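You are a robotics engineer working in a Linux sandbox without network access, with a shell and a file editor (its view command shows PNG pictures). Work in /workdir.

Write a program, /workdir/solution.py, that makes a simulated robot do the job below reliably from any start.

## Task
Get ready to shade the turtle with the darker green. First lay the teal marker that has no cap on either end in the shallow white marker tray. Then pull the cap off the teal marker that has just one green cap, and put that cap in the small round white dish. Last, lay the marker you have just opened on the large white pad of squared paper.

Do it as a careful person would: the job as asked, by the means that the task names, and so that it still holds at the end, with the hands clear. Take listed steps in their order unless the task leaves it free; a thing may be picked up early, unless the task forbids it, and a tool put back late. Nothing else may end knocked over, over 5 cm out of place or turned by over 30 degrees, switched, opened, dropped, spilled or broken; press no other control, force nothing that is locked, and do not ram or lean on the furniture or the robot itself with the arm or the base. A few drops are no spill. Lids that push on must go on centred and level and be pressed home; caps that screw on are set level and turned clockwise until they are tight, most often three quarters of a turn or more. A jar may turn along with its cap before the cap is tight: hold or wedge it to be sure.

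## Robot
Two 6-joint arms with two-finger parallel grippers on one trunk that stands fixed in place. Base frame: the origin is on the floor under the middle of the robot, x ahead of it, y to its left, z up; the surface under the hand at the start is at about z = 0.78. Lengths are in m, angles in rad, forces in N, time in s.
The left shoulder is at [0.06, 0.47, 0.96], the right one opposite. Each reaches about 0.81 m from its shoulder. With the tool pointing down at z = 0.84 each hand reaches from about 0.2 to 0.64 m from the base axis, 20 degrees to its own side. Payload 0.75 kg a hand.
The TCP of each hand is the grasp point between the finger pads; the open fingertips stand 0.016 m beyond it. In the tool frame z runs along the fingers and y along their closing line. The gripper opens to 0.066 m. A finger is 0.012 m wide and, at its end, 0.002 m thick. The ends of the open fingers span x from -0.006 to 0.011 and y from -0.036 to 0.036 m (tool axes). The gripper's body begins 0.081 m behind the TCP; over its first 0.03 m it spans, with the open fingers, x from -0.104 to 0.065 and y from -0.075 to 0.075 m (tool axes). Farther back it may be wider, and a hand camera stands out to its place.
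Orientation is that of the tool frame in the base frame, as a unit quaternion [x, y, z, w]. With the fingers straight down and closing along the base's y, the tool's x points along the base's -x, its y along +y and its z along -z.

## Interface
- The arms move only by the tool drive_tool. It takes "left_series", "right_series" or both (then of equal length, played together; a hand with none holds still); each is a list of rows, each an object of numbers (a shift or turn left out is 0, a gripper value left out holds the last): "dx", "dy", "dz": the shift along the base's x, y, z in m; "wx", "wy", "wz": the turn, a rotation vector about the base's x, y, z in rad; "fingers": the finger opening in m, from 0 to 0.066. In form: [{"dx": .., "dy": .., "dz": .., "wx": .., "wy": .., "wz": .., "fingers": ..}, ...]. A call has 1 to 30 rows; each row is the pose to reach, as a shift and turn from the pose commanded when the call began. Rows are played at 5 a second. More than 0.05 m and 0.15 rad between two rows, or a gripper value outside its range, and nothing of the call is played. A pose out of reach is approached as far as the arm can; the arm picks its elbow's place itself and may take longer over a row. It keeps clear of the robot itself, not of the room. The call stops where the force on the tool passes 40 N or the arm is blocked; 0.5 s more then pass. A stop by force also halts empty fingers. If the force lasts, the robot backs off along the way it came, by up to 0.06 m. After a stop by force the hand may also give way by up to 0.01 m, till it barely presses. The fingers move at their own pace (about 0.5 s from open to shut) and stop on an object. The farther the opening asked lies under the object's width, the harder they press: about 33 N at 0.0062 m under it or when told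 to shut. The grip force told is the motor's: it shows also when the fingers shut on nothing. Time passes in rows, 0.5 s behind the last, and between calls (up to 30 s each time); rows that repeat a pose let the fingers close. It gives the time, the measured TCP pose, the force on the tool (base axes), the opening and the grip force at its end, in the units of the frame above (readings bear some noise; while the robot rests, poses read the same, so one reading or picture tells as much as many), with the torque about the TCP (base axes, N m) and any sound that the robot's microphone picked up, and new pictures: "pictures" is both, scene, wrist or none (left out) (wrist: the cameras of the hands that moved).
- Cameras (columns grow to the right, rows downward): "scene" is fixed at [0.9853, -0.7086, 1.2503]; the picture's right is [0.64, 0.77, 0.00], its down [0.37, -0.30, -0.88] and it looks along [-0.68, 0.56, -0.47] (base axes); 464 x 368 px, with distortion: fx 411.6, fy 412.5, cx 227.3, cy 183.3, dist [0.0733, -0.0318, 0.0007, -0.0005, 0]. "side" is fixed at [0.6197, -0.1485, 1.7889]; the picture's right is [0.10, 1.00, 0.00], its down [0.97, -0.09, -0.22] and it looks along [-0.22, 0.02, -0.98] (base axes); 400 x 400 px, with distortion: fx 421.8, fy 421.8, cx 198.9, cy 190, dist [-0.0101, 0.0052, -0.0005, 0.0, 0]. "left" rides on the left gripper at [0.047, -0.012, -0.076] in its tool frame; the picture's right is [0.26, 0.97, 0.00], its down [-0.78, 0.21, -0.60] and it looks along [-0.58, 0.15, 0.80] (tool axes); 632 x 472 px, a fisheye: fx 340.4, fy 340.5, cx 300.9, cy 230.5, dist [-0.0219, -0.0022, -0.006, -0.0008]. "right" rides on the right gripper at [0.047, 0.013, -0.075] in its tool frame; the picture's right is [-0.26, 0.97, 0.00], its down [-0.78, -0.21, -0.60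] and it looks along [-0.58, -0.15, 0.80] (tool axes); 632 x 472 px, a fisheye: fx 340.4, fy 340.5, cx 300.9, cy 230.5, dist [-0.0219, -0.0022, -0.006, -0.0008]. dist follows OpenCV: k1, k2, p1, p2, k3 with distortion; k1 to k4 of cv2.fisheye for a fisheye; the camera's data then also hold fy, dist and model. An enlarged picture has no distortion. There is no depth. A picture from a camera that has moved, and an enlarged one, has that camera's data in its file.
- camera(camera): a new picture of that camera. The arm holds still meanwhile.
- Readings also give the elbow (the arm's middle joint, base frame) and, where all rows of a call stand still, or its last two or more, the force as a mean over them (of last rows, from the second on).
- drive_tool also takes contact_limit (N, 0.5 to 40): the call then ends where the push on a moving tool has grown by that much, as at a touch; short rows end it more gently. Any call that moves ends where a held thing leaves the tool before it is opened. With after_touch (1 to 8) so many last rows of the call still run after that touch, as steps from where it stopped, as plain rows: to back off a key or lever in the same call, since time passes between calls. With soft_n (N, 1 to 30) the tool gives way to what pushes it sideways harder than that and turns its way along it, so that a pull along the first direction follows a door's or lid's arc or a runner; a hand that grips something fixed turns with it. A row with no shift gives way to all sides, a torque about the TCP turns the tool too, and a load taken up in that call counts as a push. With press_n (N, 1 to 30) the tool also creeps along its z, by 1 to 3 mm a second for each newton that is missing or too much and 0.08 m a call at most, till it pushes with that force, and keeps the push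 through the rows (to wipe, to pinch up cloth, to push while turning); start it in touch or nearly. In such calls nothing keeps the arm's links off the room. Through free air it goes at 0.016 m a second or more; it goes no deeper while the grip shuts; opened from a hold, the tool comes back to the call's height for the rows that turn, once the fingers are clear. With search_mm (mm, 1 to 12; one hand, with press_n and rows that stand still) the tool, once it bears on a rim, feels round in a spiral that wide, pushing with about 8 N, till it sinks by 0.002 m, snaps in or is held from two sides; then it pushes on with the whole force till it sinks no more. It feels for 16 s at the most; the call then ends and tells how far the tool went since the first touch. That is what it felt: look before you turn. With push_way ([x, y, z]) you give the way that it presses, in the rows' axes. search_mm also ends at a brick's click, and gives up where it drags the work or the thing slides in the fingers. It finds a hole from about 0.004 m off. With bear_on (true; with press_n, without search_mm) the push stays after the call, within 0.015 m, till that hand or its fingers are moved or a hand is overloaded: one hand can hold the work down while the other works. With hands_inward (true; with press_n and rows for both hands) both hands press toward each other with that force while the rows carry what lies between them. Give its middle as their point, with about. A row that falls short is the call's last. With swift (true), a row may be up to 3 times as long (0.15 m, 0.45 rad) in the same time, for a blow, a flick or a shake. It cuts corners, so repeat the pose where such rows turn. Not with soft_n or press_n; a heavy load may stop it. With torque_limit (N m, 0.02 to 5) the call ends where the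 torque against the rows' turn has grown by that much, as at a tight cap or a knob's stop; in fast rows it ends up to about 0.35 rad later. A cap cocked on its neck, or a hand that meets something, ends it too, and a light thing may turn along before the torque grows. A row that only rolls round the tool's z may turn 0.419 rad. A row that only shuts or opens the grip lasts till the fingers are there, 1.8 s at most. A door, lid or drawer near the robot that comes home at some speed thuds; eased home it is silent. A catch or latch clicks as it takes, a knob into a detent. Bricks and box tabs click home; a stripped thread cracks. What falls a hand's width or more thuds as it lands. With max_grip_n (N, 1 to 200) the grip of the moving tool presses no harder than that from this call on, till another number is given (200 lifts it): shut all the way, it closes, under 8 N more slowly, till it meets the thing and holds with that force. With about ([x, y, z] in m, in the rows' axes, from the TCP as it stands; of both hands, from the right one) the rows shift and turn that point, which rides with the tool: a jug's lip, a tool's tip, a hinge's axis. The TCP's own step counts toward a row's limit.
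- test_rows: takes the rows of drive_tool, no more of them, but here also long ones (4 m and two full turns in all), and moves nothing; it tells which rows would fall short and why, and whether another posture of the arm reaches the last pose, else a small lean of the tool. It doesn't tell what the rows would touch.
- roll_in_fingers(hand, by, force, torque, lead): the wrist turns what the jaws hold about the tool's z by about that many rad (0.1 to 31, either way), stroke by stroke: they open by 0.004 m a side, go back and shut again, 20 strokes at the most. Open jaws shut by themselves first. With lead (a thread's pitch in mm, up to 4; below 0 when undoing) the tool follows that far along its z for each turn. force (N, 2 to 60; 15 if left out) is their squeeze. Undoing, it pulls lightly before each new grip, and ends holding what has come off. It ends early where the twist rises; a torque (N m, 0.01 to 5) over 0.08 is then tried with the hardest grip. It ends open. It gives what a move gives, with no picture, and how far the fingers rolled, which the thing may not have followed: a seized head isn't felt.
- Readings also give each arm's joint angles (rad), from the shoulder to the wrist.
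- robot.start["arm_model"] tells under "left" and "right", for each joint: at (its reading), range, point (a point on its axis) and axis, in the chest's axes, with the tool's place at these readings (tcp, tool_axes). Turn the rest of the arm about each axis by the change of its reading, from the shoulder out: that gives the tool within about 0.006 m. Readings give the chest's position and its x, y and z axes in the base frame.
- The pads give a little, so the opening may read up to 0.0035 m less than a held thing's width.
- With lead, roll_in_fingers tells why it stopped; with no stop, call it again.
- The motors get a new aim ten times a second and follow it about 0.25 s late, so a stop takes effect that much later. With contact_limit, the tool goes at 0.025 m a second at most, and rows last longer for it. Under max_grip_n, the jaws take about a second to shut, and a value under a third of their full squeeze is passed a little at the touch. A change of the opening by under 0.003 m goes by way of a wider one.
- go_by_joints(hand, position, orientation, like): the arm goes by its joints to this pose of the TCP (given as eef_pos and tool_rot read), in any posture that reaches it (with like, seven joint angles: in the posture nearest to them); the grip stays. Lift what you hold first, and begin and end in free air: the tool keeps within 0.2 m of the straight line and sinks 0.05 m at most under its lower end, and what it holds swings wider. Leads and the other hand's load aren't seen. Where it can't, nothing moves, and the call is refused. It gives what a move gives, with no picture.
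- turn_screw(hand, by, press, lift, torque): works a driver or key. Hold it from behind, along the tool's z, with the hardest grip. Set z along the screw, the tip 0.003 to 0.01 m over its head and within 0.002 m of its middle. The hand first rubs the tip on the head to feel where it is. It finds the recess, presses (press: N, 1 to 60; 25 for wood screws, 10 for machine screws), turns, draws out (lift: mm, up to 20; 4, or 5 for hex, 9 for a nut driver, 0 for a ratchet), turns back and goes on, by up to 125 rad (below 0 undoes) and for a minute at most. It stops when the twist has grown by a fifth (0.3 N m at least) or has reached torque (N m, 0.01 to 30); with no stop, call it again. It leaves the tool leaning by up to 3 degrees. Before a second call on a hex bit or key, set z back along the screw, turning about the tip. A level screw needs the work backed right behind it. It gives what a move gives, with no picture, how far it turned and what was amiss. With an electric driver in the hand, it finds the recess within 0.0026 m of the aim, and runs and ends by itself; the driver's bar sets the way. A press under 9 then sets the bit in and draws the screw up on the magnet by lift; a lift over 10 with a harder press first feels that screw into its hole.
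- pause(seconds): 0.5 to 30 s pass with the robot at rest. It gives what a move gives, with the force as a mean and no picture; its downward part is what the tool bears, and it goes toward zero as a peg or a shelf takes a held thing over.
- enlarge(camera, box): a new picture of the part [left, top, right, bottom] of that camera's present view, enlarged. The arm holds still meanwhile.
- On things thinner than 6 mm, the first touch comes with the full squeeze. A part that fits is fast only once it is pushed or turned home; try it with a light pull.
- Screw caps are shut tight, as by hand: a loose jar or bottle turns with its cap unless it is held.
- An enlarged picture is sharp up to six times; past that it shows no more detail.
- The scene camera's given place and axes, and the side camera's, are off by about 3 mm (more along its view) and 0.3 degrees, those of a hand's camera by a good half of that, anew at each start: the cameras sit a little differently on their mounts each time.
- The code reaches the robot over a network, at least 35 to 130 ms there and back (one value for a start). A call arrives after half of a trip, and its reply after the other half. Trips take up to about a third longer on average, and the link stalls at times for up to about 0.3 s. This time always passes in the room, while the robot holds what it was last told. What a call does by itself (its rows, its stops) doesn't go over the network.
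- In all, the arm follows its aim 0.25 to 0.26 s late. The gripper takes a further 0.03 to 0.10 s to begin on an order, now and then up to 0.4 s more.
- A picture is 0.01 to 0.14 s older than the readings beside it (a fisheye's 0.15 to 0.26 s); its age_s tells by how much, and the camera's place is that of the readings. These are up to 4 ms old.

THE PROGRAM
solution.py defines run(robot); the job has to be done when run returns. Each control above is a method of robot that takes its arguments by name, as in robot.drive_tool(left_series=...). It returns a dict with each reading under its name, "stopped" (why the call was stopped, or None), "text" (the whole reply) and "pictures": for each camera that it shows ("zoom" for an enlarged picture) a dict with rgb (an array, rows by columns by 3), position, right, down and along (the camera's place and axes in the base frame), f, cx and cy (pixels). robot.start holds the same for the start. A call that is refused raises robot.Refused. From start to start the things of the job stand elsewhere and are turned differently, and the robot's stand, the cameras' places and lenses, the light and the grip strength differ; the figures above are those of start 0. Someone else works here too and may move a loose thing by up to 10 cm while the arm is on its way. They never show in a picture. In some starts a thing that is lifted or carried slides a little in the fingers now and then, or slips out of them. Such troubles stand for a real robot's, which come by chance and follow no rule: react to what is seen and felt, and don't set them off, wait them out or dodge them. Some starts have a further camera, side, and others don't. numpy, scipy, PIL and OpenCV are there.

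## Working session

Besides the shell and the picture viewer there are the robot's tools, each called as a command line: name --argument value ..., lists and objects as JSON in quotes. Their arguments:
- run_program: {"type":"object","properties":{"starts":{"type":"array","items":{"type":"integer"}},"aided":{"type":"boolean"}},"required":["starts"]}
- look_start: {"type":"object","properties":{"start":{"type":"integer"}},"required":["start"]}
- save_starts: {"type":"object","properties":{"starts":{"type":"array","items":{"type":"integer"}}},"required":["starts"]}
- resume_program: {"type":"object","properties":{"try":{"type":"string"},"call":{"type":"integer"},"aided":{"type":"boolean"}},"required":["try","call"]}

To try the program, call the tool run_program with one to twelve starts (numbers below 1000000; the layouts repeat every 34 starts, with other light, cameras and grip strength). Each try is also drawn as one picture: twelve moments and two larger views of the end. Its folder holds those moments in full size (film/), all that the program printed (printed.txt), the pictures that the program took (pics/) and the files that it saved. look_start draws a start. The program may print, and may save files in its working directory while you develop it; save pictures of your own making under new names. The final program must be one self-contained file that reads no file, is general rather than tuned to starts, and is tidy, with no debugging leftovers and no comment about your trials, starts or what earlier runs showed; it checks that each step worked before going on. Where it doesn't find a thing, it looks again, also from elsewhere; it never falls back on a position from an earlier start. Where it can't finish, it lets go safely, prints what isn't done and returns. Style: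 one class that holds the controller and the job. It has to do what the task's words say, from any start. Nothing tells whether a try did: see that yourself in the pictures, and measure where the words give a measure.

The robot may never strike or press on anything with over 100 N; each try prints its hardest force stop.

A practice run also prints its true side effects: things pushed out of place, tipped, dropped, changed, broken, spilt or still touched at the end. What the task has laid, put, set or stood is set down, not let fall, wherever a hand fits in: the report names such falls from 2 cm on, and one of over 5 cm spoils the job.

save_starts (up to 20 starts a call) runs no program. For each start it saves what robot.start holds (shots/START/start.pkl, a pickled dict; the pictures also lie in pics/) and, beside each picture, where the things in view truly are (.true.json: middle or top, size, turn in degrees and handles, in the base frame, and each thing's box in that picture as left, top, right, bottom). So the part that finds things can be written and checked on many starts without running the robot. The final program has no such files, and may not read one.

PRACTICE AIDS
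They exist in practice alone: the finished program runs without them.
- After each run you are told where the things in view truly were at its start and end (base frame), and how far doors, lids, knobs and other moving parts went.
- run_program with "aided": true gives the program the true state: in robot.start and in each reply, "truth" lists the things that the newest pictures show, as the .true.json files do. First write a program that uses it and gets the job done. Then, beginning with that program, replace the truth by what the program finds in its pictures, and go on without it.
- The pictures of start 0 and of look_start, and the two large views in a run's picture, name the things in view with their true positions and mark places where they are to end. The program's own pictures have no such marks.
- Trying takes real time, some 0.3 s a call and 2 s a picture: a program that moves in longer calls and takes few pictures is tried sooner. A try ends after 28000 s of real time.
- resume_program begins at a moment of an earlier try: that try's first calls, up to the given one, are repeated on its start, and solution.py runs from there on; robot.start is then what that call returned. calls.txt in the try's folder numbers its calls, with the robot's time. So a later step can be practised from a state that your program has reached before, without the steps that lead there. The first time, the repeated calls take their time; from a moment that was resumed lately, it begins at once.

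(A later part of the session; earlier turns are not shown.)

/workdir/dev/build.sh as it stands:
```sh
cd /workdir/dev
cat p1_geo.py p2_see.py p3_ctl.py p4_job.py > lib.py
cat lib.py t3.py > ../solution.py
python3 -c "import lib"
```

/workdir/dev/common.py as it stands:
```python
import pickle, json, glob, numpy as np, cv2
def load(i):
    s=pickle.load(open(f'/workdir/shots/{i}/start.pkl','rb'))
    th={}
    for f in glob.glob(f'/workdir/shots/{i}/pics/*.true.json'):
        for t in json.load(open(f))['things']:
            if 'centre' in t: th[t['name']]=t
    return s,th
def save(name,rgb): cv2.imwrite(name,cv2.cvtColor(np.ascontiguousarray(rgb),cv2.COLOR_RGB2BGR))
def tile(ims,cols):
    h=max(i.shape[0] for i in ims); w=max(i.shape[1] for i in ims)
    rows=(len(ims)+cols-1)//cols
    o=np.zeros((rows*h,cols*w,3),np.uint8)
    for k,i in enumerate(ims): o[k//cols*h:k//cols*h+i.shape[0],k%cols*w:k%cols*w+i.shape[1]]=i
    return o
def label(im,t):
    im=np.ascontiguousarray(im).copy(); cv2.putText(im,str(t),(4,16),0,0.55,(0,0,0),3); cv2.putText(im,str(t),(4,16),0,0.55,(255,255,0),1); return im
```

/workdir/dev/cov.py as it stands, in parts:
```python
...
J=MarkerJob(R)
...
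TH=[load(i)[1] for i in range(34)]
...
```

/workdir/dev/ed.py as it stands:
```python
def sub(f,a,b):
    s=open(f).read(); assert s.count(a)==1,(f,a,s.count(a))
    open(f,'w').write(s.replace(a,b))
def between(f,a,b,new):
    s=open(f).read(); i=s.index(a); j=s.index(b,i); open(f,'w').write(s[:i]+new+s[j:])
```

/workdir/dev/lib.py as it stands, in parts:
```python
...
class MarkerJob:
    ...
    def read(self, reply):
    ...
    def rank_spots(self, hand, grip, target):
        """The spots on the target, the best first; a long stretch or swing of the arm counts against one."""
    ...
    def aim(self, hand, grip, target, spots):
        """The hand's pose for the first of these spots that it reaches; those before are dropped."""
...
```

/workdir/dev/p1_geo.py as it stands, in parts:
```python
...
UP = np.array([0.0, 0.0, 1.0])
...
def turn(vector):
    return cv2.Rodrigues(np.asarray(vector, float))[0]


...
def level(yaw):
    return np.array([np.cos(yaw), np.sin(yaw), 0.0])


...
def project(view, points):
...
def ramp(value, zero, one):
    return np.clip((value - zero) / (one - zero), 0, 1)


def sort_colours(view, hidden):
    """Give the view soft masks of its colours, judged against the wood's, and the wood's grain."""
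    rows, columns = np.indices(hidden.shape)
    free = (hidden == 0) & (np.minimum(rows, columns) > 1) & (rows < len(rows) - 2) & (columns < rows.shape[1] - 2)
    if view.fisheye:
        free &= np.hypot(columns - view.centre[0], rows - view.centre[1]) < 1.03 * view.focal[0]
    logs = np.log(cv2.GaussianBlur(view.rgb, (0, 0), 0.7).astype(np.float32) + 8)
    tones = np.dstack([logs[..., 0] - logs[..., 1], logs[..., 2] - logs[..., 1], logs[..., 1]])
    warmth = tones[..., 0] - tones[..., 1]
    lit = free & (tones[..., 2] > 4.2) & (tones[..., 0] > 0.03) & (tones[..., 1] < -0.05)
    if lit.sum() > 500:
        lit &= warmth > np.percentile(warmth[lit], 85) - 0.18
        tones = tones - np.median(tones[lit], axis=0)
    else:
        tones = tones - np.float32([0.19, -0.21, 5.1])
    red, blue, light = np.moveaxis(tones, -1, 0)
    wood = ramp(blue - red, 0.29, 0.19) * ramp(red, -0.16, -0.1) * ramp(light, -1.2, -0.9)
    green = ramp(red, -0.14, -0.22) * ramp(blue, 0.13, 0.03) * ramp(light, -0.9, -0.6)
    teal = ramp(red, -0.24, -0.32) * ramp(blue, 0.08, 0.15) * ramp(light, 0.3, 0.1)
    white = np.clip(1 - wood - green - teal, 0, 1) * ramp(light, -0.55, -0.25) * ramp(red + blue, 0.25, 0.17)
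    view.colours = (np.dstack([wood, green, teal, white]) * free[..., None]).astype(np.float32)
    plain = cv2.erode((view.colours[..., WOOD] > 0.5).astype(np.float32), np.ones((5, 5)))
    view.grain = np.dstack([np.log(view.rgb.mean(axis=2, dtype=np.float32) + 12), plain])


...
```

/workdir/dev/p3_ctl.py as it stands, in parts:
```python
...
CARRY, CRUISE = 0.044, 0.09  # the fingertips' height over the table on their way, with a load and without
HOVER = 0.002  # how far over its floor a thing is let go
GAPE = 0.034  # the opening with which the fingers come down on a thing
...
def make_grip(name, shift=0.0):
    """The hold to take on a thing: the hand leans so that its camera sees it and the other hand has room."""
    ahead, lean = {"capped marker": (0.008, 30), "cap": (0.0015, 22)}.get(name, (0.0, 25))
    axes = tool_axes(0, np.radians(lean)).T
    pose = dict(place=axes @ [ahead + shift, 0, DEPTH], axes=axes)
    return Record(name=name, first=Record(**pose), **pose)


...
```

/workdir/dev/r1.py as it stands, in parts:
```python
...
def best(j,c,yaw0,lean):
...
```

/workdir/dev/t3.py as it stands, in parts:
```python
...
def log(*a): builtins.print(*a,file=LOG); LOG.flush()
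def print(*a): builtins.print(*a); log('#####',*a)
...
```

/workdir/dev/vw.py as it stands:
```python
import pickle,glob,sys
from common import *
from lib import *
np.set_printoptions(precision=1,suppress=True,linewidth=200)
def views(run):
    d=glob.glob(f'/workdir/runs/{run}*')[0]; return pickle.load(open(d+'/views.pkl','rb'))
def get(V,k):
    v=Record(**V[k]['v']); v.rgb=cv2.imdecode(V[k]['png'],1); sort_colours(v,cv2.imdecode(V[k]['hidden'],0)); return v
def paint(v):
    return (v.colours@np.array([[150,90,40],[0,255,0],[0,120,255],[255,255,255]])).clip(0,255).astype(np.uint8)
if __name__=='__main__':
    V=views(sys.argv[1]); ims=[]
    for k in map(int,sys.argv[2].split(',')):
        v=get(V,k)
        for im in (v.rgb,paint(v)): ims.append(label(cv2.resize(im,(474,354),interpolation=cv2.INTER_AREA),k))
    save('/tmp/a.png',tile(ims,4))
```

run_program --starts '[2,5,8,9,13,15,16,17]' --aided true

```text
start 2: the program ran to its end; ended at 377 s after 169 calls; force stops 0; side effects: none; picture: runs/011_start2/film.png
truly, at the start (base frame, m): light green marker middle [0.32, -0.235, 0.786], turned 0.0 degrees; marker tray top [0.33, -0.47, 0.782], turned 90.0 degrees; dark green marker middle [0.4, -0.115, 0.787], turned 0.0 degrees; dark green brush tip cap middle [0.4, -0.068, 0.787], turned 0.0 degrees; bead dish top [0.257, 0.011, 0.787], turned -6.0 degrees; grid paper pad middle [0.533, -0.29, 0.782], turned -92.0 degrees; spray button middle [0.53, 0.325, 0.892], slid to -0.0 (shut 0.0, open 0.006); gift box lid middle [0.525, 0.49, 0.816], turned -84.0 degrees; gift box middle [0.525, 0.49, 0.8], turned -84.0 degrees; stamp cleaner spray middle [0.53, 0.325, 0.83], turned -90.0 degrees; sky blue marker middle [0.313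, -0.472, 0.791], turned 89.0 degrees; sky blue brush tip cap middle [0.266, -0.471, 0.791], turned 89.0 degrees; sky blue fine tip cap middle [0.39, -0.473, 0.791], turned -91.0 degrees; marker tray middle [0.33, -0.47, 0.786], turned 90.0 degrees; pink marker middle [0.315, -0.511, 0.791], turned 90.0 degrees; pink brush tip cap middle [0.268, -0.511, 0.791], turned 90.0 degrees
truly, at the end (base frame, m): light green marker middle [0.338, -0.421, 0.79], turned -90.0 degrees; marker tray top [0.33, -0.47, 0.782], turned 90.0 degrees; dark green marker middle [0.493, -0.295, 0.79], turned 34.0 degrees; dark green brush tip cap middle [0.257, 0.012, 0.794], turned 0.0 degrees; bead dish top [0.257, 0.011, 0.787], turned -6.0 degrees; grid paper pad middle [0.533, -0.29, 0.782], turned -92.0 degrees; spray button middle [0.53, 0.325, 0.892], slid to -0.0 (shut 0.0, open 0.006); sky blue fine tip cap middle [0.39, -0.473, 0.791], turned -91.0 degrees; sky blue marker middle [0.313, -0.472, 0.791], turned 89.0 degrees; pink fine tip cap middle [0.392, -0.511, 0.791], turned -90.0 degrees; marker tray middle [0.33, -0.47, 0.786], turned 90.0 degrees; pink marker middle [0.315, -0.511, 0.791], turned 90.0 degrees; sky blue brush tip cap middle [0.266, -0.471, 0.791], turned 89.0 degrees; yellow fine tip cap middle [0.394, -0.549, 0.791], turned -89.0 degrees; stamp cleaner spray middle [0.53, 0.325, 0.83], turned -90.0 degrees; yellow marker middle [0.317, -0.55, 0.791], turned 91.0 degrees
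truly, parts that move: spray button slides from 0 (shut) to 6 (open) mm: -0 at the start, -0 to -0 on the way, -0 at the end
The job is done.

start 5: the program ran to its end; ended at 407 s after 171 calls; force stops 0; side effects: none; picture: runs/011_start5/film.png
truly, at the start (base frame, m): light green marker middle [0.32, -0.185, 0.786], turned 0.0 degrees; marker tray top [0.33, -0.42, 0.782], turned 90.0 degrees; dark green marker middle [0.4, -0.065, 0.787], turned 0.0 degrees; dark green brush tip cap middle [0.4, -0.018, 0.787], turned 0.0 degrees; bead dish top [0.409, 0.152, 0.787], turned 13.0 degrees; grid paper pad middle [0.536, -0.26, 0.782], turned -2.0 degrees; bead dish middle [0.409, 0.152, 0.797], turned 13.0 degrees; stamp scrubber middle [0.525, 0.24, 0.786], turned -88.0 degrees; sky blue marker middle [0.313, -0.422, 0.791], turned 89.0 degrees; sky blue brush tip cap middle [0.266, -0.421, 0.791], turned 89.0 degrees; marker tray middle [0.33, -0.42, 0.786], turned 90.0 degrees; sky blue fine tip cap middle [0.39, -0.423, 0.791], turned -91.0 degrees; light green fine tip cap middle [0.642, 0.003, 0.787], turned 61.0 degrees; pink marker middle [0.315, -0.461, 0.791], turned 90.0 degrees; turtle card strip middle [0.503, -0.265, 0.784]; pink brush tip cap middle [0.268, -0.461, 0.791], turned 90.0 degrees
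truly, at the end (base frame, m): light green marker middle [0.345, -0.367, 0.79], turned -86.0 degrees; marker tray top [0.33, -0.42, 0.782], turned 90.0 degrees; dark green marker middle [0.575, -0.273, 0.79], turned -45.0 degrees; dark green brush tip cap middle [0.411, 0.155, 0.794], turned -1.0 degrees; bead dish top [0.41, 0.152, 0.787], turned 12.0 degrees; grid paper pad middle [0.536, -0.26, 0.782], turned -2.0 degrees; spray button middle [0.53, 0.375, 0.892], slid to -0.0 (shut 0.0, open 0.006); sky blue fine tip cap middle [0.39, -0.423, 0.791], turned -91.0 degrees; pink fine tip cap middle [0.392, -0.461, 0.791], turned -90.0 degrees; sky blue marker middle [0.313, -0.422, 0.791], turned 89.0 degrees; pink marker middle [0.315, -0.461, 0.791], turned 90.0 degrees; yellow fine tip cap middle [0.394, -0.499, 0.791], turned -89.0 degrees; marker tray middle [0.33, -0.42, 0.786], turned 90.0 degrees; yellow marker middle [0.317, -0.5, 0.791], turned 91.0 degrees; sky blue brush tip cap middle [0.266, -0.421, 0.791], turned 89.0 degrees; pink brush tip cap middle [0.268, -0.461, 0.791], turned 90.0 degrees
truly, parts that move: spray button slides from 0 (shut) to 6 (open) mm: -0 at the start, -0 to -0 on the way, -0 at the end; turtle stamp case lid turns from 0 (shut) to 178 (open) degrees: -0 at the start, -0 to -0 on the way, -0 at the end; square punch ram slides from 0 (shut) to 8 (open) mm: -0 at the start, -0 to -0 on the way, -0 at the end
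The job is done.

start 8: the program ran to its end; ended at 373 s after 159 calls; force stops 0; side effects: none; picture: runs/011_start8/film.png
truly, at the start (base frame, m): light green marker middle [0.32, -0.135, 0.786], turned 0.0 degrees; marker tray top [0.33, -0.37, 0.782], turned 90.0 degrees; dark green marker middle [0.4, -0.015, 0.787], turned 0.0 degrees; dark green brush tip cap middle [0.4, 0.032, 0.787], turned 0.0 degrees; bead dish top [0.272, 0.043, 0.787], turned -73.0 degrees; grid paper pad middle [0.548, -0.161, 0.782], turned 165.0 degrees; bead dish middle [0.272, 0.043, 0.797], turned -73.0 degrees; sky blue marker middle [0.313, -0.372, 0.791], turned 89.0 degrees; sky blue fine tip cap middle [0.39, -0.373, 0.791], turned -91.0 degrees; marker tray middle [0.33, -0.37, 0.786], turned 90.0 degrees; sky blue brush tip cap middle [0.266, -0.371, 0.791], turned 89.0 degrees; pink marker middle [0.315, -0.411, 0.791], turned 90.0 degrees; pink fine tip cap middle [0.392, -0.411, 0.791], turned -90.0 degrees; pink brush tip cap middle [0.268, -0.411, 0.791], turned 90.0 degrees; yellow marker middle [0.317, -0.45, 0.791], turned 91.0 degrees; yellow fine tip cap middle [0.394, -0.449, 0.791], turned -89.0 degrees
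truly, at the end (base frame, m): light green marker middle [0.346, -0.318, 0.79], turned -90.0 degrees; marker tray top [0.33, -0.37, 0.782], turned 90.0 degrees; dark green marker middle [0.507, -0.122, 0.79], turned 11.0 degrees; dark green brush tip cap middle [0.272, 0.042, 0.794], turned 1.0 degrees; bead dish top [0.272, 0.043, 0.787], turned -73.0 degrees; grid paper pad middle [0.548, -0.161, 0.782], turned 165.0 degrees; pink fine tip cap middle [0.392, -0.411, 0.791], turned -90.0 degrees; sky blue fine tip cap middle [0.39, -0.373, 0.791], turned -91.0 degrees; yellow fine tip cap middle [0.394, -0.449, 0.791], turned -89.0 degrees; pink marker middle [0.315, -0.411, 0.791], turned 90.0 degrees; yellow marker middle [0.317, -0.45, 0.791], turned 91.0 degrees; sky blue marker middle [0.313, -0.372, 0.791], turned 89.0 degrees; marker tray middle [0.33, -0.37, 0.786], turned 90.0 degrees; pink brush tip cap middle [0.268, -0.411, 0.791], turned 90.0 degrees; yellow brush tip cap middle [0.27, -0.451, 0.791], turned 91.0 degrees; sky blue brush tip cap middle [0.266, -0.371, 0.791], turned 89.0 degrees
truly, parts that move: spray button slides from 0 (shut) to 6 (open) mm: -0 at the start, -0 to -0 on the way, -0 at the end; turtle stamp case lid turns from 0 (shut) to 178 (open) degrees: -0 at the start, -0 to -0 on the way, -0 at the end
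The job is done.

start 9: the program ran to its end; ended at 358 s after 158 calls; force stops 0; side effects: none; picture: runs/011_start9/film.png
truly, at the start (base frame, m): light green marker middle [0.37, -0.185, 0.786], turned 0.0 degrees; marker tray top [0.38, -0.42, 0.782], turned 90.0 degrees; dark green marker middle [0.45, -0.065, 0.787], turned 0.0 degrees; dark green brush tip cap middle [0.45, -0.018, 0.787], turned 0.0 degrees; bead dish top [0.328, 0.139, 0.787], turned 163.0 degrees; grid paper pad middle [0.607, -0.267, 0.782], turned -67.0 degrees; bead dish middle [0.328, 0.139, 0.797], turned 163.0 degrees; sky blue marker middle [0.363, -0.422, 0.791], turned 89.0 degrees; sky blue fine tip cap middle [0.44, -0.423, 0.791], turned -91.0 degrees; sky blue brush tip cap middle [0.316, -0.421, 0.791], turned 89.0 degrees; marker tray middle [0.38, -0.42, 0.786], turned 90.0 degrees; pink marker middle [0.365, -0.461, 0.791], turned 90.0 degrees; pink fine tip cap middle [0.442, -0.461, 0.791], turned -90.0 degrees; pink brush tip cap middle [0.318, -0.461, 0.791], turned 90.0 degrees; stamp scrubber middle [0.575, 0.24, 0.786], turned -88.0 degrees; yellow marker middle [0.367, -0.5, 0.791], turned 91.0 degrees
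truly, at the end (base frame, m): light green marker middle [0.396, -0.368, 0.79], turned -90.0 degrees; marker tray top [0.38, -0.42, 0.782], turned 90.0 degrees; dark green marker middle [0.576, -0.273, 0.79], turned -1.0 degrees; dark green brush tip cap middle [0.33, 0.134, 0.794], turned 0.0 degrees; bead dish top [0.328, 0.139, 0.787], turned 163.0 degrees; grid paper pad middle [0.61, -0.267, 0.782], turned -67.0 degrees; sky blue marker middle [0.363, -0.422, 0.791], turned 89.0 degrees; pink marker middle [0.365, -0.461, 0.791], turned 90.0 degrees; sky blue fine tip cap middle [0.44, -0.423, 0.791], turned -91.0 degrees; marker tray middle [0.38, -0.42, 0.786], turned 90.0 degrees; sky blue brush tip cap middle [0.316, -0.421, 0.791], turned 89.0 degrees; pink fine tip cap middle [0.442, -0.461, 0.791], turned -90.0 degrees; pink brush tip cap middle [0.318, -0.461, 0.791], turned 90.0 degrees; yellow marker middle [0.367, -0.5, 0.791], turned 91.0 degrees; yellow fine tip cap middle [0.444, -0.499, 0.791], turned -89.0 degrees; yellow brush tip cap middle [0.32, -0.501, 0.791], turned 91.0 degrees
truly, parts that move: spray button slides from 0 (shut) to 6 (open) mm: -0 at the start, -0 to -0 on the way, -0 at the end; turtle stamp case lid turns from 0 (shut) to 178 (open) degrees: -0 at the start, -0 to -0 on the way, -0 at the end
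The job is done.

start 13: the program ran to its end; ended at 383 s after 158 calls; force stops 0; side effects: none; picture: runs/011_start13/film.png
truly, at the start (base frame, m): light green marker middle [0.32, -0.185, 0.786], turned 0.0 degrees; marker tray top [0.33, -0.42, 0.782], turned 90.0 degrees; dark green marker middle [0.4, -0.065, 0.787], turned 0.0 degrees; dark green brush tip cap middle [0.4, -0.018, 0.787], turned 0.0 degrees; bead dish top [0.296, 0.154, 0.787], turned 108.0 degrees; grid paper pad middle [0.583, -0.33, 0.782], turned 115.0 degrees; bead dish middle [0.296, 0.154, 0.797], turned 108.0 degrees; sky blue fine tip cap middle [0.39, -0.423, 0.791], turned -91.0 degrees; sky blue marker middle [0.313, -0.422, 0.791], turned 89.0 degrees; marker tray middle [0.33, -0.42, 0.786], turned 90.0 degrees; sky blue brush tip cap middle [0.266, -0.421, 0.791], turned 89.0 degrees; pink fine tip cap middle [0.392, -0.461, 0.791], turned -90.0 degrees; pink marker middle [0.315, -0.461, 0.791], turned 90.0 degrees; pink brush tip cap middle [0.268, -0.461, 0.791], turned 90.0 degrees; yellow fine tip cap middle [0.394, -0.499, 0.791], turned -89.0 degrees; yellow marker middle [0.317, -0.5, 0.791], turned 91.0 degrees
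truly, at the end (base frame, m): light green marker middle [0.343, -0.369, 0.79], turned -91.0 degrees; marker tray top [0.33, -0.42, 0.782], turned 90.0 degrees; dark green marker middle [0.596, -0.281, 0.79], turned -28.0 degrees; dark green brush tip cap middle [0.298, 0.152, 0.794], turned 1.0 degrees; bead dish top [0.296, 0.154, 0.787], turned 108.0 degrees; grid paper pad middle [0.583, -0.33, 0.782], turned 115.0 degrees; sky blue fine tip cap middle [0.39, -0.423, 0.791], turned -91.0 degrees; pink fine tip cap middle [0.392, -0.461, 0.791], turned -90.0 degrees; spray button middle [0.53, 0.375, 0.892], slid to -0.0 (shut 0.0, open 0.006); sky blue marker middle [0.313, -0.422, 0.791], turned 89.0 degrees; pink marker middle [0.315, -0.461, 0.791], turned 90.0 degrees; yellow fine tip cap middle [0.394, -0.499, 0.791], turned -89.0 degrees; marker tray middle [0.33, -0.42, 0.786], turned 90.0 degrees; yellow marker middle [0.317, -0.5, 0.791], turned 91.0 degrees; sky blue brush tip cap middle [0.266, -0.421, 0.791], turned 89.0 degrees; pink brush tip cap middle [0.268, -0.461, 0.791], turned 90.0 degrees
truly, parts that move: spray button slides from 0 (shut) to 6 (open) mm: -0 at the start, -0 to -0 on the way, -0 at the end; turtle stamp case lid turns from 0 (shut) to 178 (open) degrees: -0 at the start, -0 to -0 on the way, -0 at the end; square punch ram slides from 0 (shut) to 8 (open) mm: -0 at the start, -0 to -0 on the way, -0 at the end; square punch lever turns from 0 (shut) to 20 (open) degrees: -0 at the start, -0 to -0 on the way, -0 at the end
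The job is done.

start 15: the program ran to its end; ended at 399 s after 162 calls; force stops 0; side effects: none; picture: runs/011_start15/film.png
truly, at the start (base frame, m): light green marker middle [0.32, -0.135, 0.786], turned 0.0 degrees; marker tray top [0.33, -0.37, 0.782], turned 90.0 degrees; dark green marker middle [0.4, -0.015, 0.787], turned 0.0 degrees; dark green brush tip cap middle [0.4, 0.032, 0.787], turned 0.0 degrees; bead dish top [0.395, 0.155, 0.787], turned 14.0 degrees; grid paper pad middle [0.562, -0.273, 0.782], turned -177.0 degrees; bead dish middle [0.395, 0.155, 0.797], turned 14.0 degrees; sky blue fine tip cap middle [0.39, -0.373, 0.791], turned -91.0 degrees; sky blue marker middle [0.313, -0.372, 0.791], turned 89.0 degrees; marker tray middle [0.33, -0.37, 0.786], turned 90.0 degrees; pink fine tip cap middle [0.392, -0.411, 0.791], turned -90.0 degrees; pink marker middle [0.315, -0.411, 0.791], turned 90.0 degrees; sky blue brush tip cap middle [0.266, -0.371, 0.791], turned 89.0 degrees; yellow fine tip cap middle [0.394, -0.449, 0.791], turned -89.0 degrees; pink brush tip cap middle [0.268, -0.411, 0.791], turned 90.0 degrees; yellow marker middle [0.317, -0.45, 0.791], turned 91.0 degrees
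truly, at the end (base frame, m): light green marker middle [0.312, -0.319, 0.79], turned 91.0 degrees; marker tray top [0.33, -0.37, 0.782], turned 90.0 degrees; dark green marker middle [0.553, -0.232, 0.79], turned -50.0 degrees; dark green brush tip cap middle [0.395, 0.154, 0.794], turned -1.0 degrees; bead dish top [0.395, 0.155, 0.787], turned 15.0 degrees; grid paper pad middle [0.562, -0.273, 0.782], turned -177.0 degrees; pink fine tip cap middle [0.392, -0.411, 0.791], turned -90.0 degrees; sky blue fine tip cap middle [0.39, -0.373, 0.791], turned -91.0 degrees; yellow fine tip cap middle [0.394, -0.449, 0.791], turned -89.0 degrees; pink marker middle [0.315, -0.411, 0.791], turned 90.0 degrees; yellow marker middle [0.317, -0.45, 0.791], turned 91.0 degrees; sky blue marker middle [0.313, -0.372, 0.791], turned 89.0 degrees; marker tray middle [0.33, -0.37, 0.786], turned 90.0 degrees; spray button middle [0.53, 0.425, 0.892], slid to -0.0 (shut 0.0, open 0.006); pink brush tip cap middle [0.268, -0.411, 0.791], turned 90.0 degrees; yellow brush tip cap middle [0.27, -0.451, 0.791], turned 91.0 degrees
truly, parts that move: spray button slides from 0 (shut) to 6 (open) mm: -0 at the start, -0 to -0 on the way, -0 at the end; turtle stamp case lid turns from 0 (shut) to 178 (open) degrees: -0 at the start, -0 to -0 on the way, -0 at the end
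The job is done.

start 16: the program ran to its end; ended at 395 s after 165 calls; force stops 0; side effects: none; picture: runs/011_start16/film.png
truly, at the start (base frame, m): light green marker middle [0.32, -0.185, 0.786], turned 0.0 degrees; marker tray top [0.33, -0.42, 0.782], turned 90.0 degrees; dark green marker middle [0.4, -0.065, 0.787], turned 0.0 degrees; dark green brush tip cap middle [0.4, -0.018, 0.787], turned 0.0 degrees; bead dish top [0.253, 0.008, 0.787], turned 72.0 degrees; grid paper pad middle [0.55, -0.198, 0.782], turned 7.0 degrees; bead dish middle [0.253, 0.008, 0.797], turned 72.0 degrees; sky blue fine tip cap middle [0.39, -0.423, 0.791], turned -91.0 degrees; pink fine tip cap middle [0.392, -0.461, 0.791], turned -90.0 degrees; sky blue marker middle [0.313, -0.422, 0.791], turned 89.0 degrees; marker tray middle [0.33, -0.42, 0.786], turned 90.0 degrees; pink marker middle [0.315, -0.461, 0.791], turned 90.0 degrees; yellow fine tip cap middle [0.394, -0.499, 0.791], turned -89.0 degrees; yellow marker middle [0.317, -0.5, 0.791], turned 91.0 degrees; sky blue brush tip cap middle [0.266, -0.421, 0.791], turned 89.0 degrees; pink brush tip cap middle [0.268, -0.461, 0.791], turned 90.0 degrees
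truly, at the end (base frame, m): light green marker middle [0.34, -0.366, 0.79], turned -90.0 degrees; marker tray top [0.33, -0.42, 0.782], turned 90.0 degrees; dark green marker middle [0.584, -0.217, 0.79], turned -47.0 degrees; dark green brush tip cap middle [0.253, 0.007, 0.794], turned 0.0 degrees; bead dish top [0.253, 0.008, 0.787], turned 72.0 degrees; grid paper pad middle [0.55, -0.198, 0.782], turned 7.0 degrees; sky blue fine tip cap middle [0.39, -0.423, 0.791], turned -91.0 degrees; spray button middle [0.53, 0.375, 0.892], slid to -0.0 (shut 0.0, open 0.006); pink fine tip cap middle [0.392, -0.461, 0.791], turned -90.0 degrees; sky blue marker middle [0.313, -0.422, 0.791], turned 89.0 degrees; pink marker middle [0.315, -0.461, 0.791], turned 90.0 degrees; marker tray middle [0.33, -0.42, 0.786], turned 90.0 degrees; yellow fine tip cap middle [0.394, -0.499, 0.791], turned -89.0 degrees; yellow marker middle [0.317, -0.5, 0.791], turned 91.0 degrees; sky blue brush tip cap middle [0.266, -0.421, 0.791], turned 89.0 degrees; pink brush tip cap middle [0.268, -0.461, 0.791], turned 90.0 degrees
truly, parts that move: spray button slides from 0 (shut) to 6 (open) mm: -0 at the start, -0 to -0 on the way, -0 at the end; turtle stamp case lid turns from 0 (shut) to 178 (open) degrees: -0 at the start, -0 to -0 on the way, -0 at the end
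The job is done.

start 17: the program ran to its end; ended at 391 s after 165 calls; force stops 0; side effects: none; picture: runs/011_start17/film.png
truly, at the start (base frame, m): light green marker middle [0.32, -0.235, 0.786], turned 0.0 degrees; marker tray top [0.33, -0.47, 0.782], turned 90.0 degrees; dark green marker middle [0.4, -0.115, 0.787], turned 0.0 degrees; dark green brush tip cap middle [0.4, -0.068, 0.787], turned 0.0 degrees; bead dish top [0.411, 0.079, 0.787], turned -80.0 degrees; grid paper pad middle [0.564, -0.274, 0.782], turned -4.0 degrees; bead dish middle [0.411, 0.079, 0.797], turned -80.0 degrees; sky blue fine tip cap middle [0.39, -0.473, 0.791], turned -91.0 degrees; sky blue marker middle [0.313, -0.472, 0.791], turned 89.0 degrees; marker tray middle [0.33, -0.47, 0.786], turned 90.0 degrees; pink fine tip cap middle [0.392, -0.511, 0.791], turned -90.0 degrees; pink marker middle [0.315, -0.511, 0.791], turned 90.0 degrees; turtle card strip middle [0.531, -0.278, 0.784]; sky blue brush tip cap middle [0.266, -0.471, 0.791], turned 89.0 degrees; yellow fine tip cap middle [0.394, -0.549, 0.791], turned -89.0 degrees; yellow marker middle [0.317, -0.55, 0.791], turned 91.0 degrees
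truly, at the end (base frame, m): light green marker middle [0.345, -0.419, 0.79], turned -86.0 degrees; marker tray top [0.33, -0.47, 0.782], turned 90.0 degrees; dark green marker middle [0.604, -0.285, 0.79], turned -47.0 degrees; dark green brush tip cap middle [0.413, 0.074, 0.794], turned -1.0 degrees; bead dish top [0.411, 0.079, 0.787], turned -80.0 degrees; grid paper pad middle [0.564, -0.274, 0.782], turned -4.0 degrees; sky blue fine tip cap middle [0.39, -0.473, 0.791], turned -91.0 degrees; sky blue marker middle [0.313, -0.472, 0.791], turned 89.0 degrees; pink fine tip cap middle [0.392, -0.511, 0.791], turned -90.0 degrees; marker tray middle [0.33, -0.47, 0.786], turned 90.0 degrees; pink marker middle [0.315, -0.511, 0.791], turned 90.0 degrees; stamp cleaner spray middle [0.53, 0.325, 0.83], turned -90.0 degrees; sky blue brush tip cap middle [0.266, -0.471, 0.791], turned 89.0 degrees; yellow fine tip cap middle [0.394, -0.549, 0.791], turned -89.0 degrees; yellow marker middle [0.317, -0.55, 0.791], turned 91.0 degrees; pink brush tip cap middle [0.268, -0.511, 0.791], turned 90.0 degrees
truly, parts that move: spray button slides from 0 (shut) to 6 (open) mm: -0 at the start, -0 to -0 on the way, -0 at the end; turtle stamp case lid turns from 0 (shut) to 178 (open) degrees: -0 at the start, -0 to -0 on the way, -0 at the end; square punch ram slides from 0 (shut) to 8 (open) mm: -0 at the start, -0 to -0 on the way, -0 at the end
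The job is done.
```

```bash
cd /workdir/dev && cp lib.py lib_v1.py && cat > st.py <<'EOF'
import re,glob,sys,numpy as np
for d in sorted(glob.glob(f'/workdir/runs/{sys.argv[1]}_*')):
    L=open(d+'/log.txt').read(); o=[]
    F=[(np.linalg.norm(eval(f)),h) for h,f in re.findall(r'move (\w+) .* F (\[.*?\])',L)]
    E=[np.linalg.norm(np.array(e.split(),float)) for e in re.findall(r'move .* err \[(.*?)\]',L)][8:]
    for n in ('bare marker','capped marker','opened marker','cap','tray','pad','dish'):
        m=[float(x) for x in re.findall(rf'identify {n} \[.* FOUND m([\d.]+)',L)]
        o.append(f"{n[:4]} {min(m):.2f}" if m else '')
    G=re.findall(r'grip .* OK m([\d.]+).* pitch (\S+) ERR \[(.*?)\] .*tilt (\d+)',L)
    z=[float(g[2].split()[2]) for g in G]; tilt=[abs(int(g[3])-90) for g in G]
    N=[int(float(x)) for x in re.findall(r'look .*?\] \[([\d.]+),',L)]
    nf=len(re.findall('NOT FOUND',L[L.find('=== step'):]))
    print(d.split('_')[-1][5:],f"F{max(F)[0]:.0f}{max(F)[1][0]} err{max(E):.1f}",' '.join(o),f"gz {min(z):.1f}..{max(z):.1f} tilt{max(tilt)}" if G else '',f"nomatch{len(re.findall(r'look .*?. 0(.0)? off',L))} NF{nf} BAD{L.count('BAD')}",L.split('\n')[-2][:9])
EOF
python3 st.py 011; grep -h TRUTH-MOVED ../runs/011_*/log.txt | grep -v "green" | head; awk '/step \(.right., .opened/{f=1} f' ../runs/011_start9/log.txt | grep -v cand | cut -c1-165 | sed 's/ off .*//' | head -16
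```

```text
13 F27r err4.2 bare 0.51 capp 0.71 open 0.55 cap 0.70 tray 0.64 pad 0.69 dish 0.94 gz -2.1..0.1 tilt1 nomatch0 NF0 BAD0 real 789.
15 F29r err6.0 bare 0.51 capp 0.53 open 0.54 cap 0.70 tray 0.75 pad 0.80 dish 0.93 gz -3.9..0.3 tilt3 nomatch0 NF0 BAD0 real 816.
16 F29r err3.6 bare 0.52 capp 0.77 open 0.54 cap 0.71 tray 0.71 pad 0.79 dish 0.92 gz -3.4..0.4 tilt2 nomatch2 NF0 BAD0 real 821.
17 F26r err4.5 bare 0.50 capp 0.84 open 0.53 cap 0.71 tray 0.71 pad 0.82 dish 0.93 gz -1.9..2.0 tilt3 nomatch0 NF0 BAD0 real 819.
2 F27r err3.5 bare 0.50 capp 0.84 open 0.52 cap 0.71 tray 0.60 pad 0.83 dish 0.89 gz -3.0..2.4 tilt1 nomatch0 NF0 BAD0 real 795.
5 F27r err4.4 bare 0.50 capp 0.73 open 0.53 cap 0.71 tray 0.80 pad 0.83 dish 0.95 gz -2.1..1.7 tilt2 nomatch0 NF0 BAD0 real 843.
8 F25r err4.6 bare 0.51 capp 0.54 open 0.54 cap 0.71 tray 0.61 pad 0.82 dish 0.93 gz -3.2..2.1 tilt2 nomatch1 NF0 BAD0 real 801.
9 F25r err4.5 bare 0.51 capp 0.79 open 0.52 cap 0.36 tray 0.68 pad 0.87 dish 0.94 gz -2.5..1.7 tilt2 nomatch2 NF0 BAD0 real 718.
=== step ('right', 'opened marker', 'pad')
   move right [ 571.9 -304.2  824.5] yaw 90 err [ 1.5 -0.1  1.7] 0.5 F [-19.5, -0.9, 0.9] op 0.0123 t 269.9
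look 37 right call 124 [ 573.5 -304.7  826.4] [81.0, 0.39, 0.83]
  grip right opened marker [37] OK m0.51 s0.60 shift [0.4 0.4 1.1] rot [0.  0.6 0.2] pitch 0.8 ERR [-1.8 -1.4 -0. ] true yaw 0.0 tilt 89
  identify pad [37, 38] 0.14 4.3s FOUND m0.89 s0.97 ERR [-2.2  1.8  2. ] true yaw -67.0 tilt 0
   move right [ 572.1 -298.8  796.3] yaw 90 err [-0.7 -0.  -0.8] 0.2 F [1.4, -0.7, 4.6] op 0.0123 t 277.9
   move right [ 572.1 -298.8  788.3] yaw 90 err [-1.2  0.4 -1.2] 0.2 F [0.2, -0.8, 4.6] op 0.0123 t 279.5
look 39 right call 129 [ 570.9 -298.1  786.9] [34.0, 0.11, 0.18]
  grip right opened marker [39] OK m0.52 s0.60 shift [-0. -0.  0.] rot [-0.   0.   0.1] pitch 0.5 ERR [-2.  -2.1 -0.9] true yaw 0.0 tilt 90
  identify pad [39, 40] 0.14 4.4s FOUND m0.88 s0.94 ERR [-1.8  0.6  2. ] true yaw -67.0 tilt 0
   fingers right 0.026 0.0258 0.0
   move right [ 570.4 -297.8  870. ] yaw 90 err [ 1.6  0.7 -0.7] 0.3 F [2.7, 0.5, -7.7] op 0.0263 t 290.1
   move right [ 571.  -289.6  887.5] yaw 90 err [-0.6 -0.8  0.1] 0.1 F [0.6, -0.7, -7.8] op 0.0263 t 293.2
   fingers right 0.066 0.066 0.1
look 41 right call 136 [ 571.  -290.4  888.9] [206.0, 0.28, 0.29]
  identify opened marker [41] 0.14 1.3s FOUND m0.53 s1.00 ERR [-1.8  0.4  0.5] true yaw -1.0 tilt 90
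```

```bash
cd /workdir/dev && grep -E "identify cap \[|grip left" ../runs/011_start9/log.txt | cut -c1-100; grep -E "identify capped" ../runs/011_start15/log.txt | cut -c1-100; python3 - <<'EOF'
from vw import *
import re
ims=[]
for run,pat in (('011_start9',r'identify cap \[(\d+).* m0\.3'),('011_start15',r'identify capped marker \[(\d+).* m0\.5')):
    k=int(re.search(pat,open(glob.glob(f'/workdir/runs/{run}/log.txt')[0]).read()).group(1))
    v=get(views(run),k)
    for im in (v.rgb,paint(v)): ims.append(label(cv2.resize(im,(420,314),interpolation=cv2.INTER_AREA),k))
save('/tmp/a.png',tile(ims,4))
EOF
```

```text
  grip left cap [31, 32] OK m0.97 s0.54 shift [-3.   0.4 -0. ] rot [-0.   0.   0.1] pitch -0.1 ERR [
  grip left cap [33] OK m0.76 s0.54 shift [-3.   0.1  0. ] rot [-0.  0.  0.] pitch 0.1 ERR [-1.3  0.
  grip left cap [34] OK m0.72 s0.54 shift [-3.   0.4  0. ] rot [ 0. -0.  0.] pitch -0.2 ERR [-1.6  0
  identify cap [35] 0.14 0.8s FOUND m0.44 s1.00 ERR [-1.3  0.6 -0.5] true yaw 0.0 tilt 90
  identify cap [47] 0.14 0.6s FOUND m0.36 s1.00 ERR [-1.   0.6 -0.5] true yaw 0.0 tilt 90
  identify capped marker [7] 0.33 24.3s NOT FOUND
  identify capped marker [5] 0.33 22.3s FOUND m0.53 s0.93 ERR [ 4.7  3.9 -0.5] true yaw 0.0 tilt 90
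  identify capped marker [20] 0.14 3.3s FOUND m0.92 s0.94 ERR [ 4.7  2.9 -0.5] true yaw 0.0 tilt 90
  identify capped marker [21] 0.14 5.4s FOUND m0.93 s0.94 ERR [ 4.7  2.6 -0.5] true yaw 0.0 tilt 90
  identify capped marker [22] 0.14 3.9s FOUND m0.93 s0.93 ERR [ 4.7  2.  -0.5] true yaw 0.0 tilt 90
  identify capped marker [23] 0.14 2.9s FOUND m0.90 s0.90 ERR [ 4.7  2.  -0.5] true yaw 0.0 tilt 90
```

View /tmp/a.png

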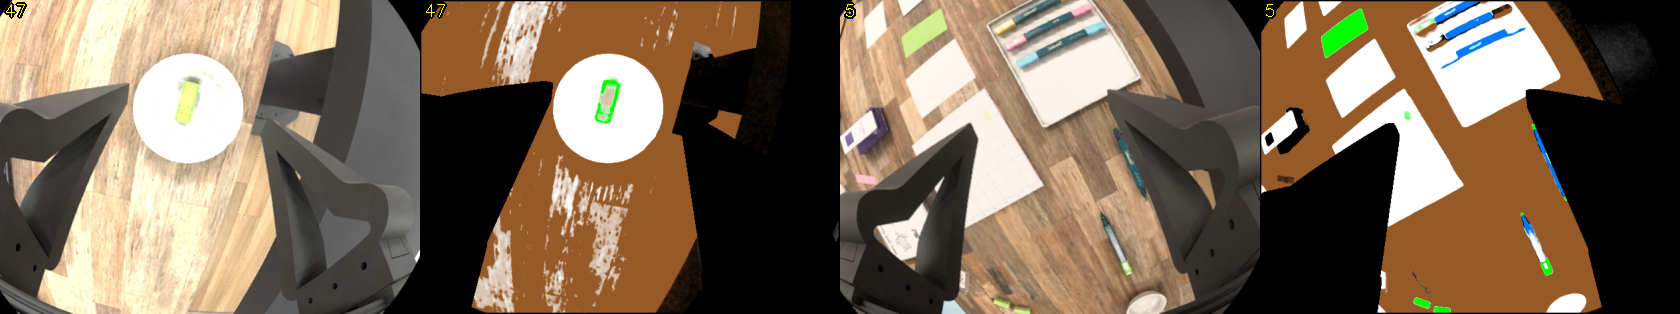

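```bash
cd /workdir/dev && cat > s6.py <<'EOF'
from vw import *
rows=[]
for d in sorted(glob.glob('/workdir/runs/01[01]_*')):
    V=pickle.load(open(d+'/views.pkl','rb'))[:60]; best=[]
    for k,x in enumerate(V):
        if x['hand']=='scene': continue
        T=x['truth'].get('dark green brush tip cap')
        if not T: continue
        v=Record(**x['v']); v.rgb=cv2.imdecode(x['png'],1); hid=cv2.imdecode(x['hidden'],0)
        c=np.array(T['centre'])+[0,0,.005]
        if np.linalg.norm(c-v.place)>.22: continue
        u=project(v,c).round().astype(int)
        if not(20<u[0]<610 and 20<u[1]<450) or hid[u[1],u[0]]: continue
        p=np.median(v.rgb[u[1]-6:u[1]+7,u[0]-6:u[0]+7].reshape(-1,3),axis=0)
        sort_colours(v,hid); w=np.median(v.rgb[v.colours[...,0]>.9],axis=0)
        dd=np.log(p+8)-np.log(w+8); best.append((dd[0]-dd[1],dd[2]-dd[1],k,p,w))
    if best:
        for b in (max(best,key=lambda b:b[0]),): print(d[14:],b[2],'red %.2f blue %.2f'%b[:2],b[3],b[4])
EOF
python3 s6.py
```

```text
010_start10 50 red -0.25 blue -0.33 [236. 255. 146.] [220. 183. 147.]
010_start11 38 red -0.28 blue -0.38 [229. 255. 132.] [219. 182. 140.]
010_start12 47 red -0.32 blue -0.36 [209. 254. 145.] [213. 185. 154.]
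010_start14 48 red -0.31 blue -0.40 [221. 255. 135.] [213. 179. 144.]
010_start4 53 red -0.48 blue -0.60 [154. 203.  83.] [169. 134. 104.]
010_start5 37 red -0.29 blue -0.44 [233. 251. 129.] [219. 175. 142.]
010_start6 47 red -0.41 blue -0.57 [187. 234. 102.] [187. 152. 120.]
010_start7 54 red -0.27 blue -0.37 [234. 255. 138.] [223. 184. 147.]
010_start9 38 red -0.18 blue -0.31 [248. 255. 148.] [233. 198. 158.]
011_start13 36 red -0.32 blue -0.42 [211. 255. 133.] [201. 174. 140.]
011_start15 35 red -0.38 blue -0.55 [210. 255. 114.] [201. 164. 130.]
011_start16 37 red -0.31 blue -0.48 [223. 255. 124.] [220. 182. 146.]
011_start17 49 red -0.35 blue -0.47 [195. 230. 111.] [190. 156. 123.]
011_start2 52 red -0.43 blue -0.58 [180. 240. 105.] [177. 151. 122.]
011_start5 40 red -0.31 blue -0.42 [212. 233. 122.] [199. 159. 129.]
011_start8 48 red -0.43 blue -0.59 [166. 210.  88.] [168. 135. 106.]
011_start9 35 red -0.15 blue -0.25 [255. 255. 158.] [239. 204. 163.]
```

```bash
cd /workdir/dev && python3 - <<'EOF'
from ed import *
sub('p1_geo.py','''    wood = ramp(blue - red, 0.29, 0.19) * ramp(red, -0.16, -0.1) * ramp(light, -1.2, -0.9)
    green = ramp(red, -0.14, -0.22) * ramp(blue, 0.13, 0.03) * ramp(light, -0.9, -0.6)
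''','''    green = np.maximum(ramp(red, -0.14, -0.22), ramp(red + blue, -0.2, -0.32))  # overexposed, it turns yellow
    green *= ramp(blue, 0.13, 0.03) * ramp(light, -0.9, -0.6)
    wood = np.minimum(ramp(blue - red, 0.29, 0.19) * ramp(red, -0.16, -0.1) * ramp(light, -1.2, -0.9), 1 - green)
''')
sub('p3_ctl.py','HOVER = 0.002','HOVER = 0.003')
EOF
sh build.sh; cat > s7.py <<'EOF'
from cov import *
rng=np.random.RandomState(0)
for name,tn,hand,gn,off in (('capped marker','dark green marker','right','capped marker',90),('bare marker','light green marker','right','bare marker',90),('pad','grid paper pad','right','capped marker',0),('tray','marker tray','right','bare marker',0),('dish','bead dish','left','cap',0)):
    bad=[];n=0
    for i in range(34):
        T=TH[i].get(tn)
        if not T: continue
        for k in range(2):
            p=np.array(T['centre'])+level(rng.uniform(0,6.3))*rng.uniform(.06,.1); y=np.radians(T['yaw']+off+rng.uniform(-30,30))
            if off: p=p-.0145*level(y)
            J.known={name:Record(place=p,axes=turn(y*UP),likely=True)}; g=make_grip(gn); n+=1
            try: J.aim(hand,g,name,J.rank_spots(hand,g,name))
            except RuntimeError: bad.append((p[:2].round(2).tolist(),round(np.degrees(y))))
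    print(name,len(bad),n,bad[:8],flush=True)
EOF
time python3 s7.py
```

```text
capped marker 0 68 []
bare marker 0 68 []
pad 0 68 []
tray 0 68 []
dish 1 62 [([0.36, -0.05], -144)]
real	2m28.480s
user	2m28.392s
sys	0m0.184s
```

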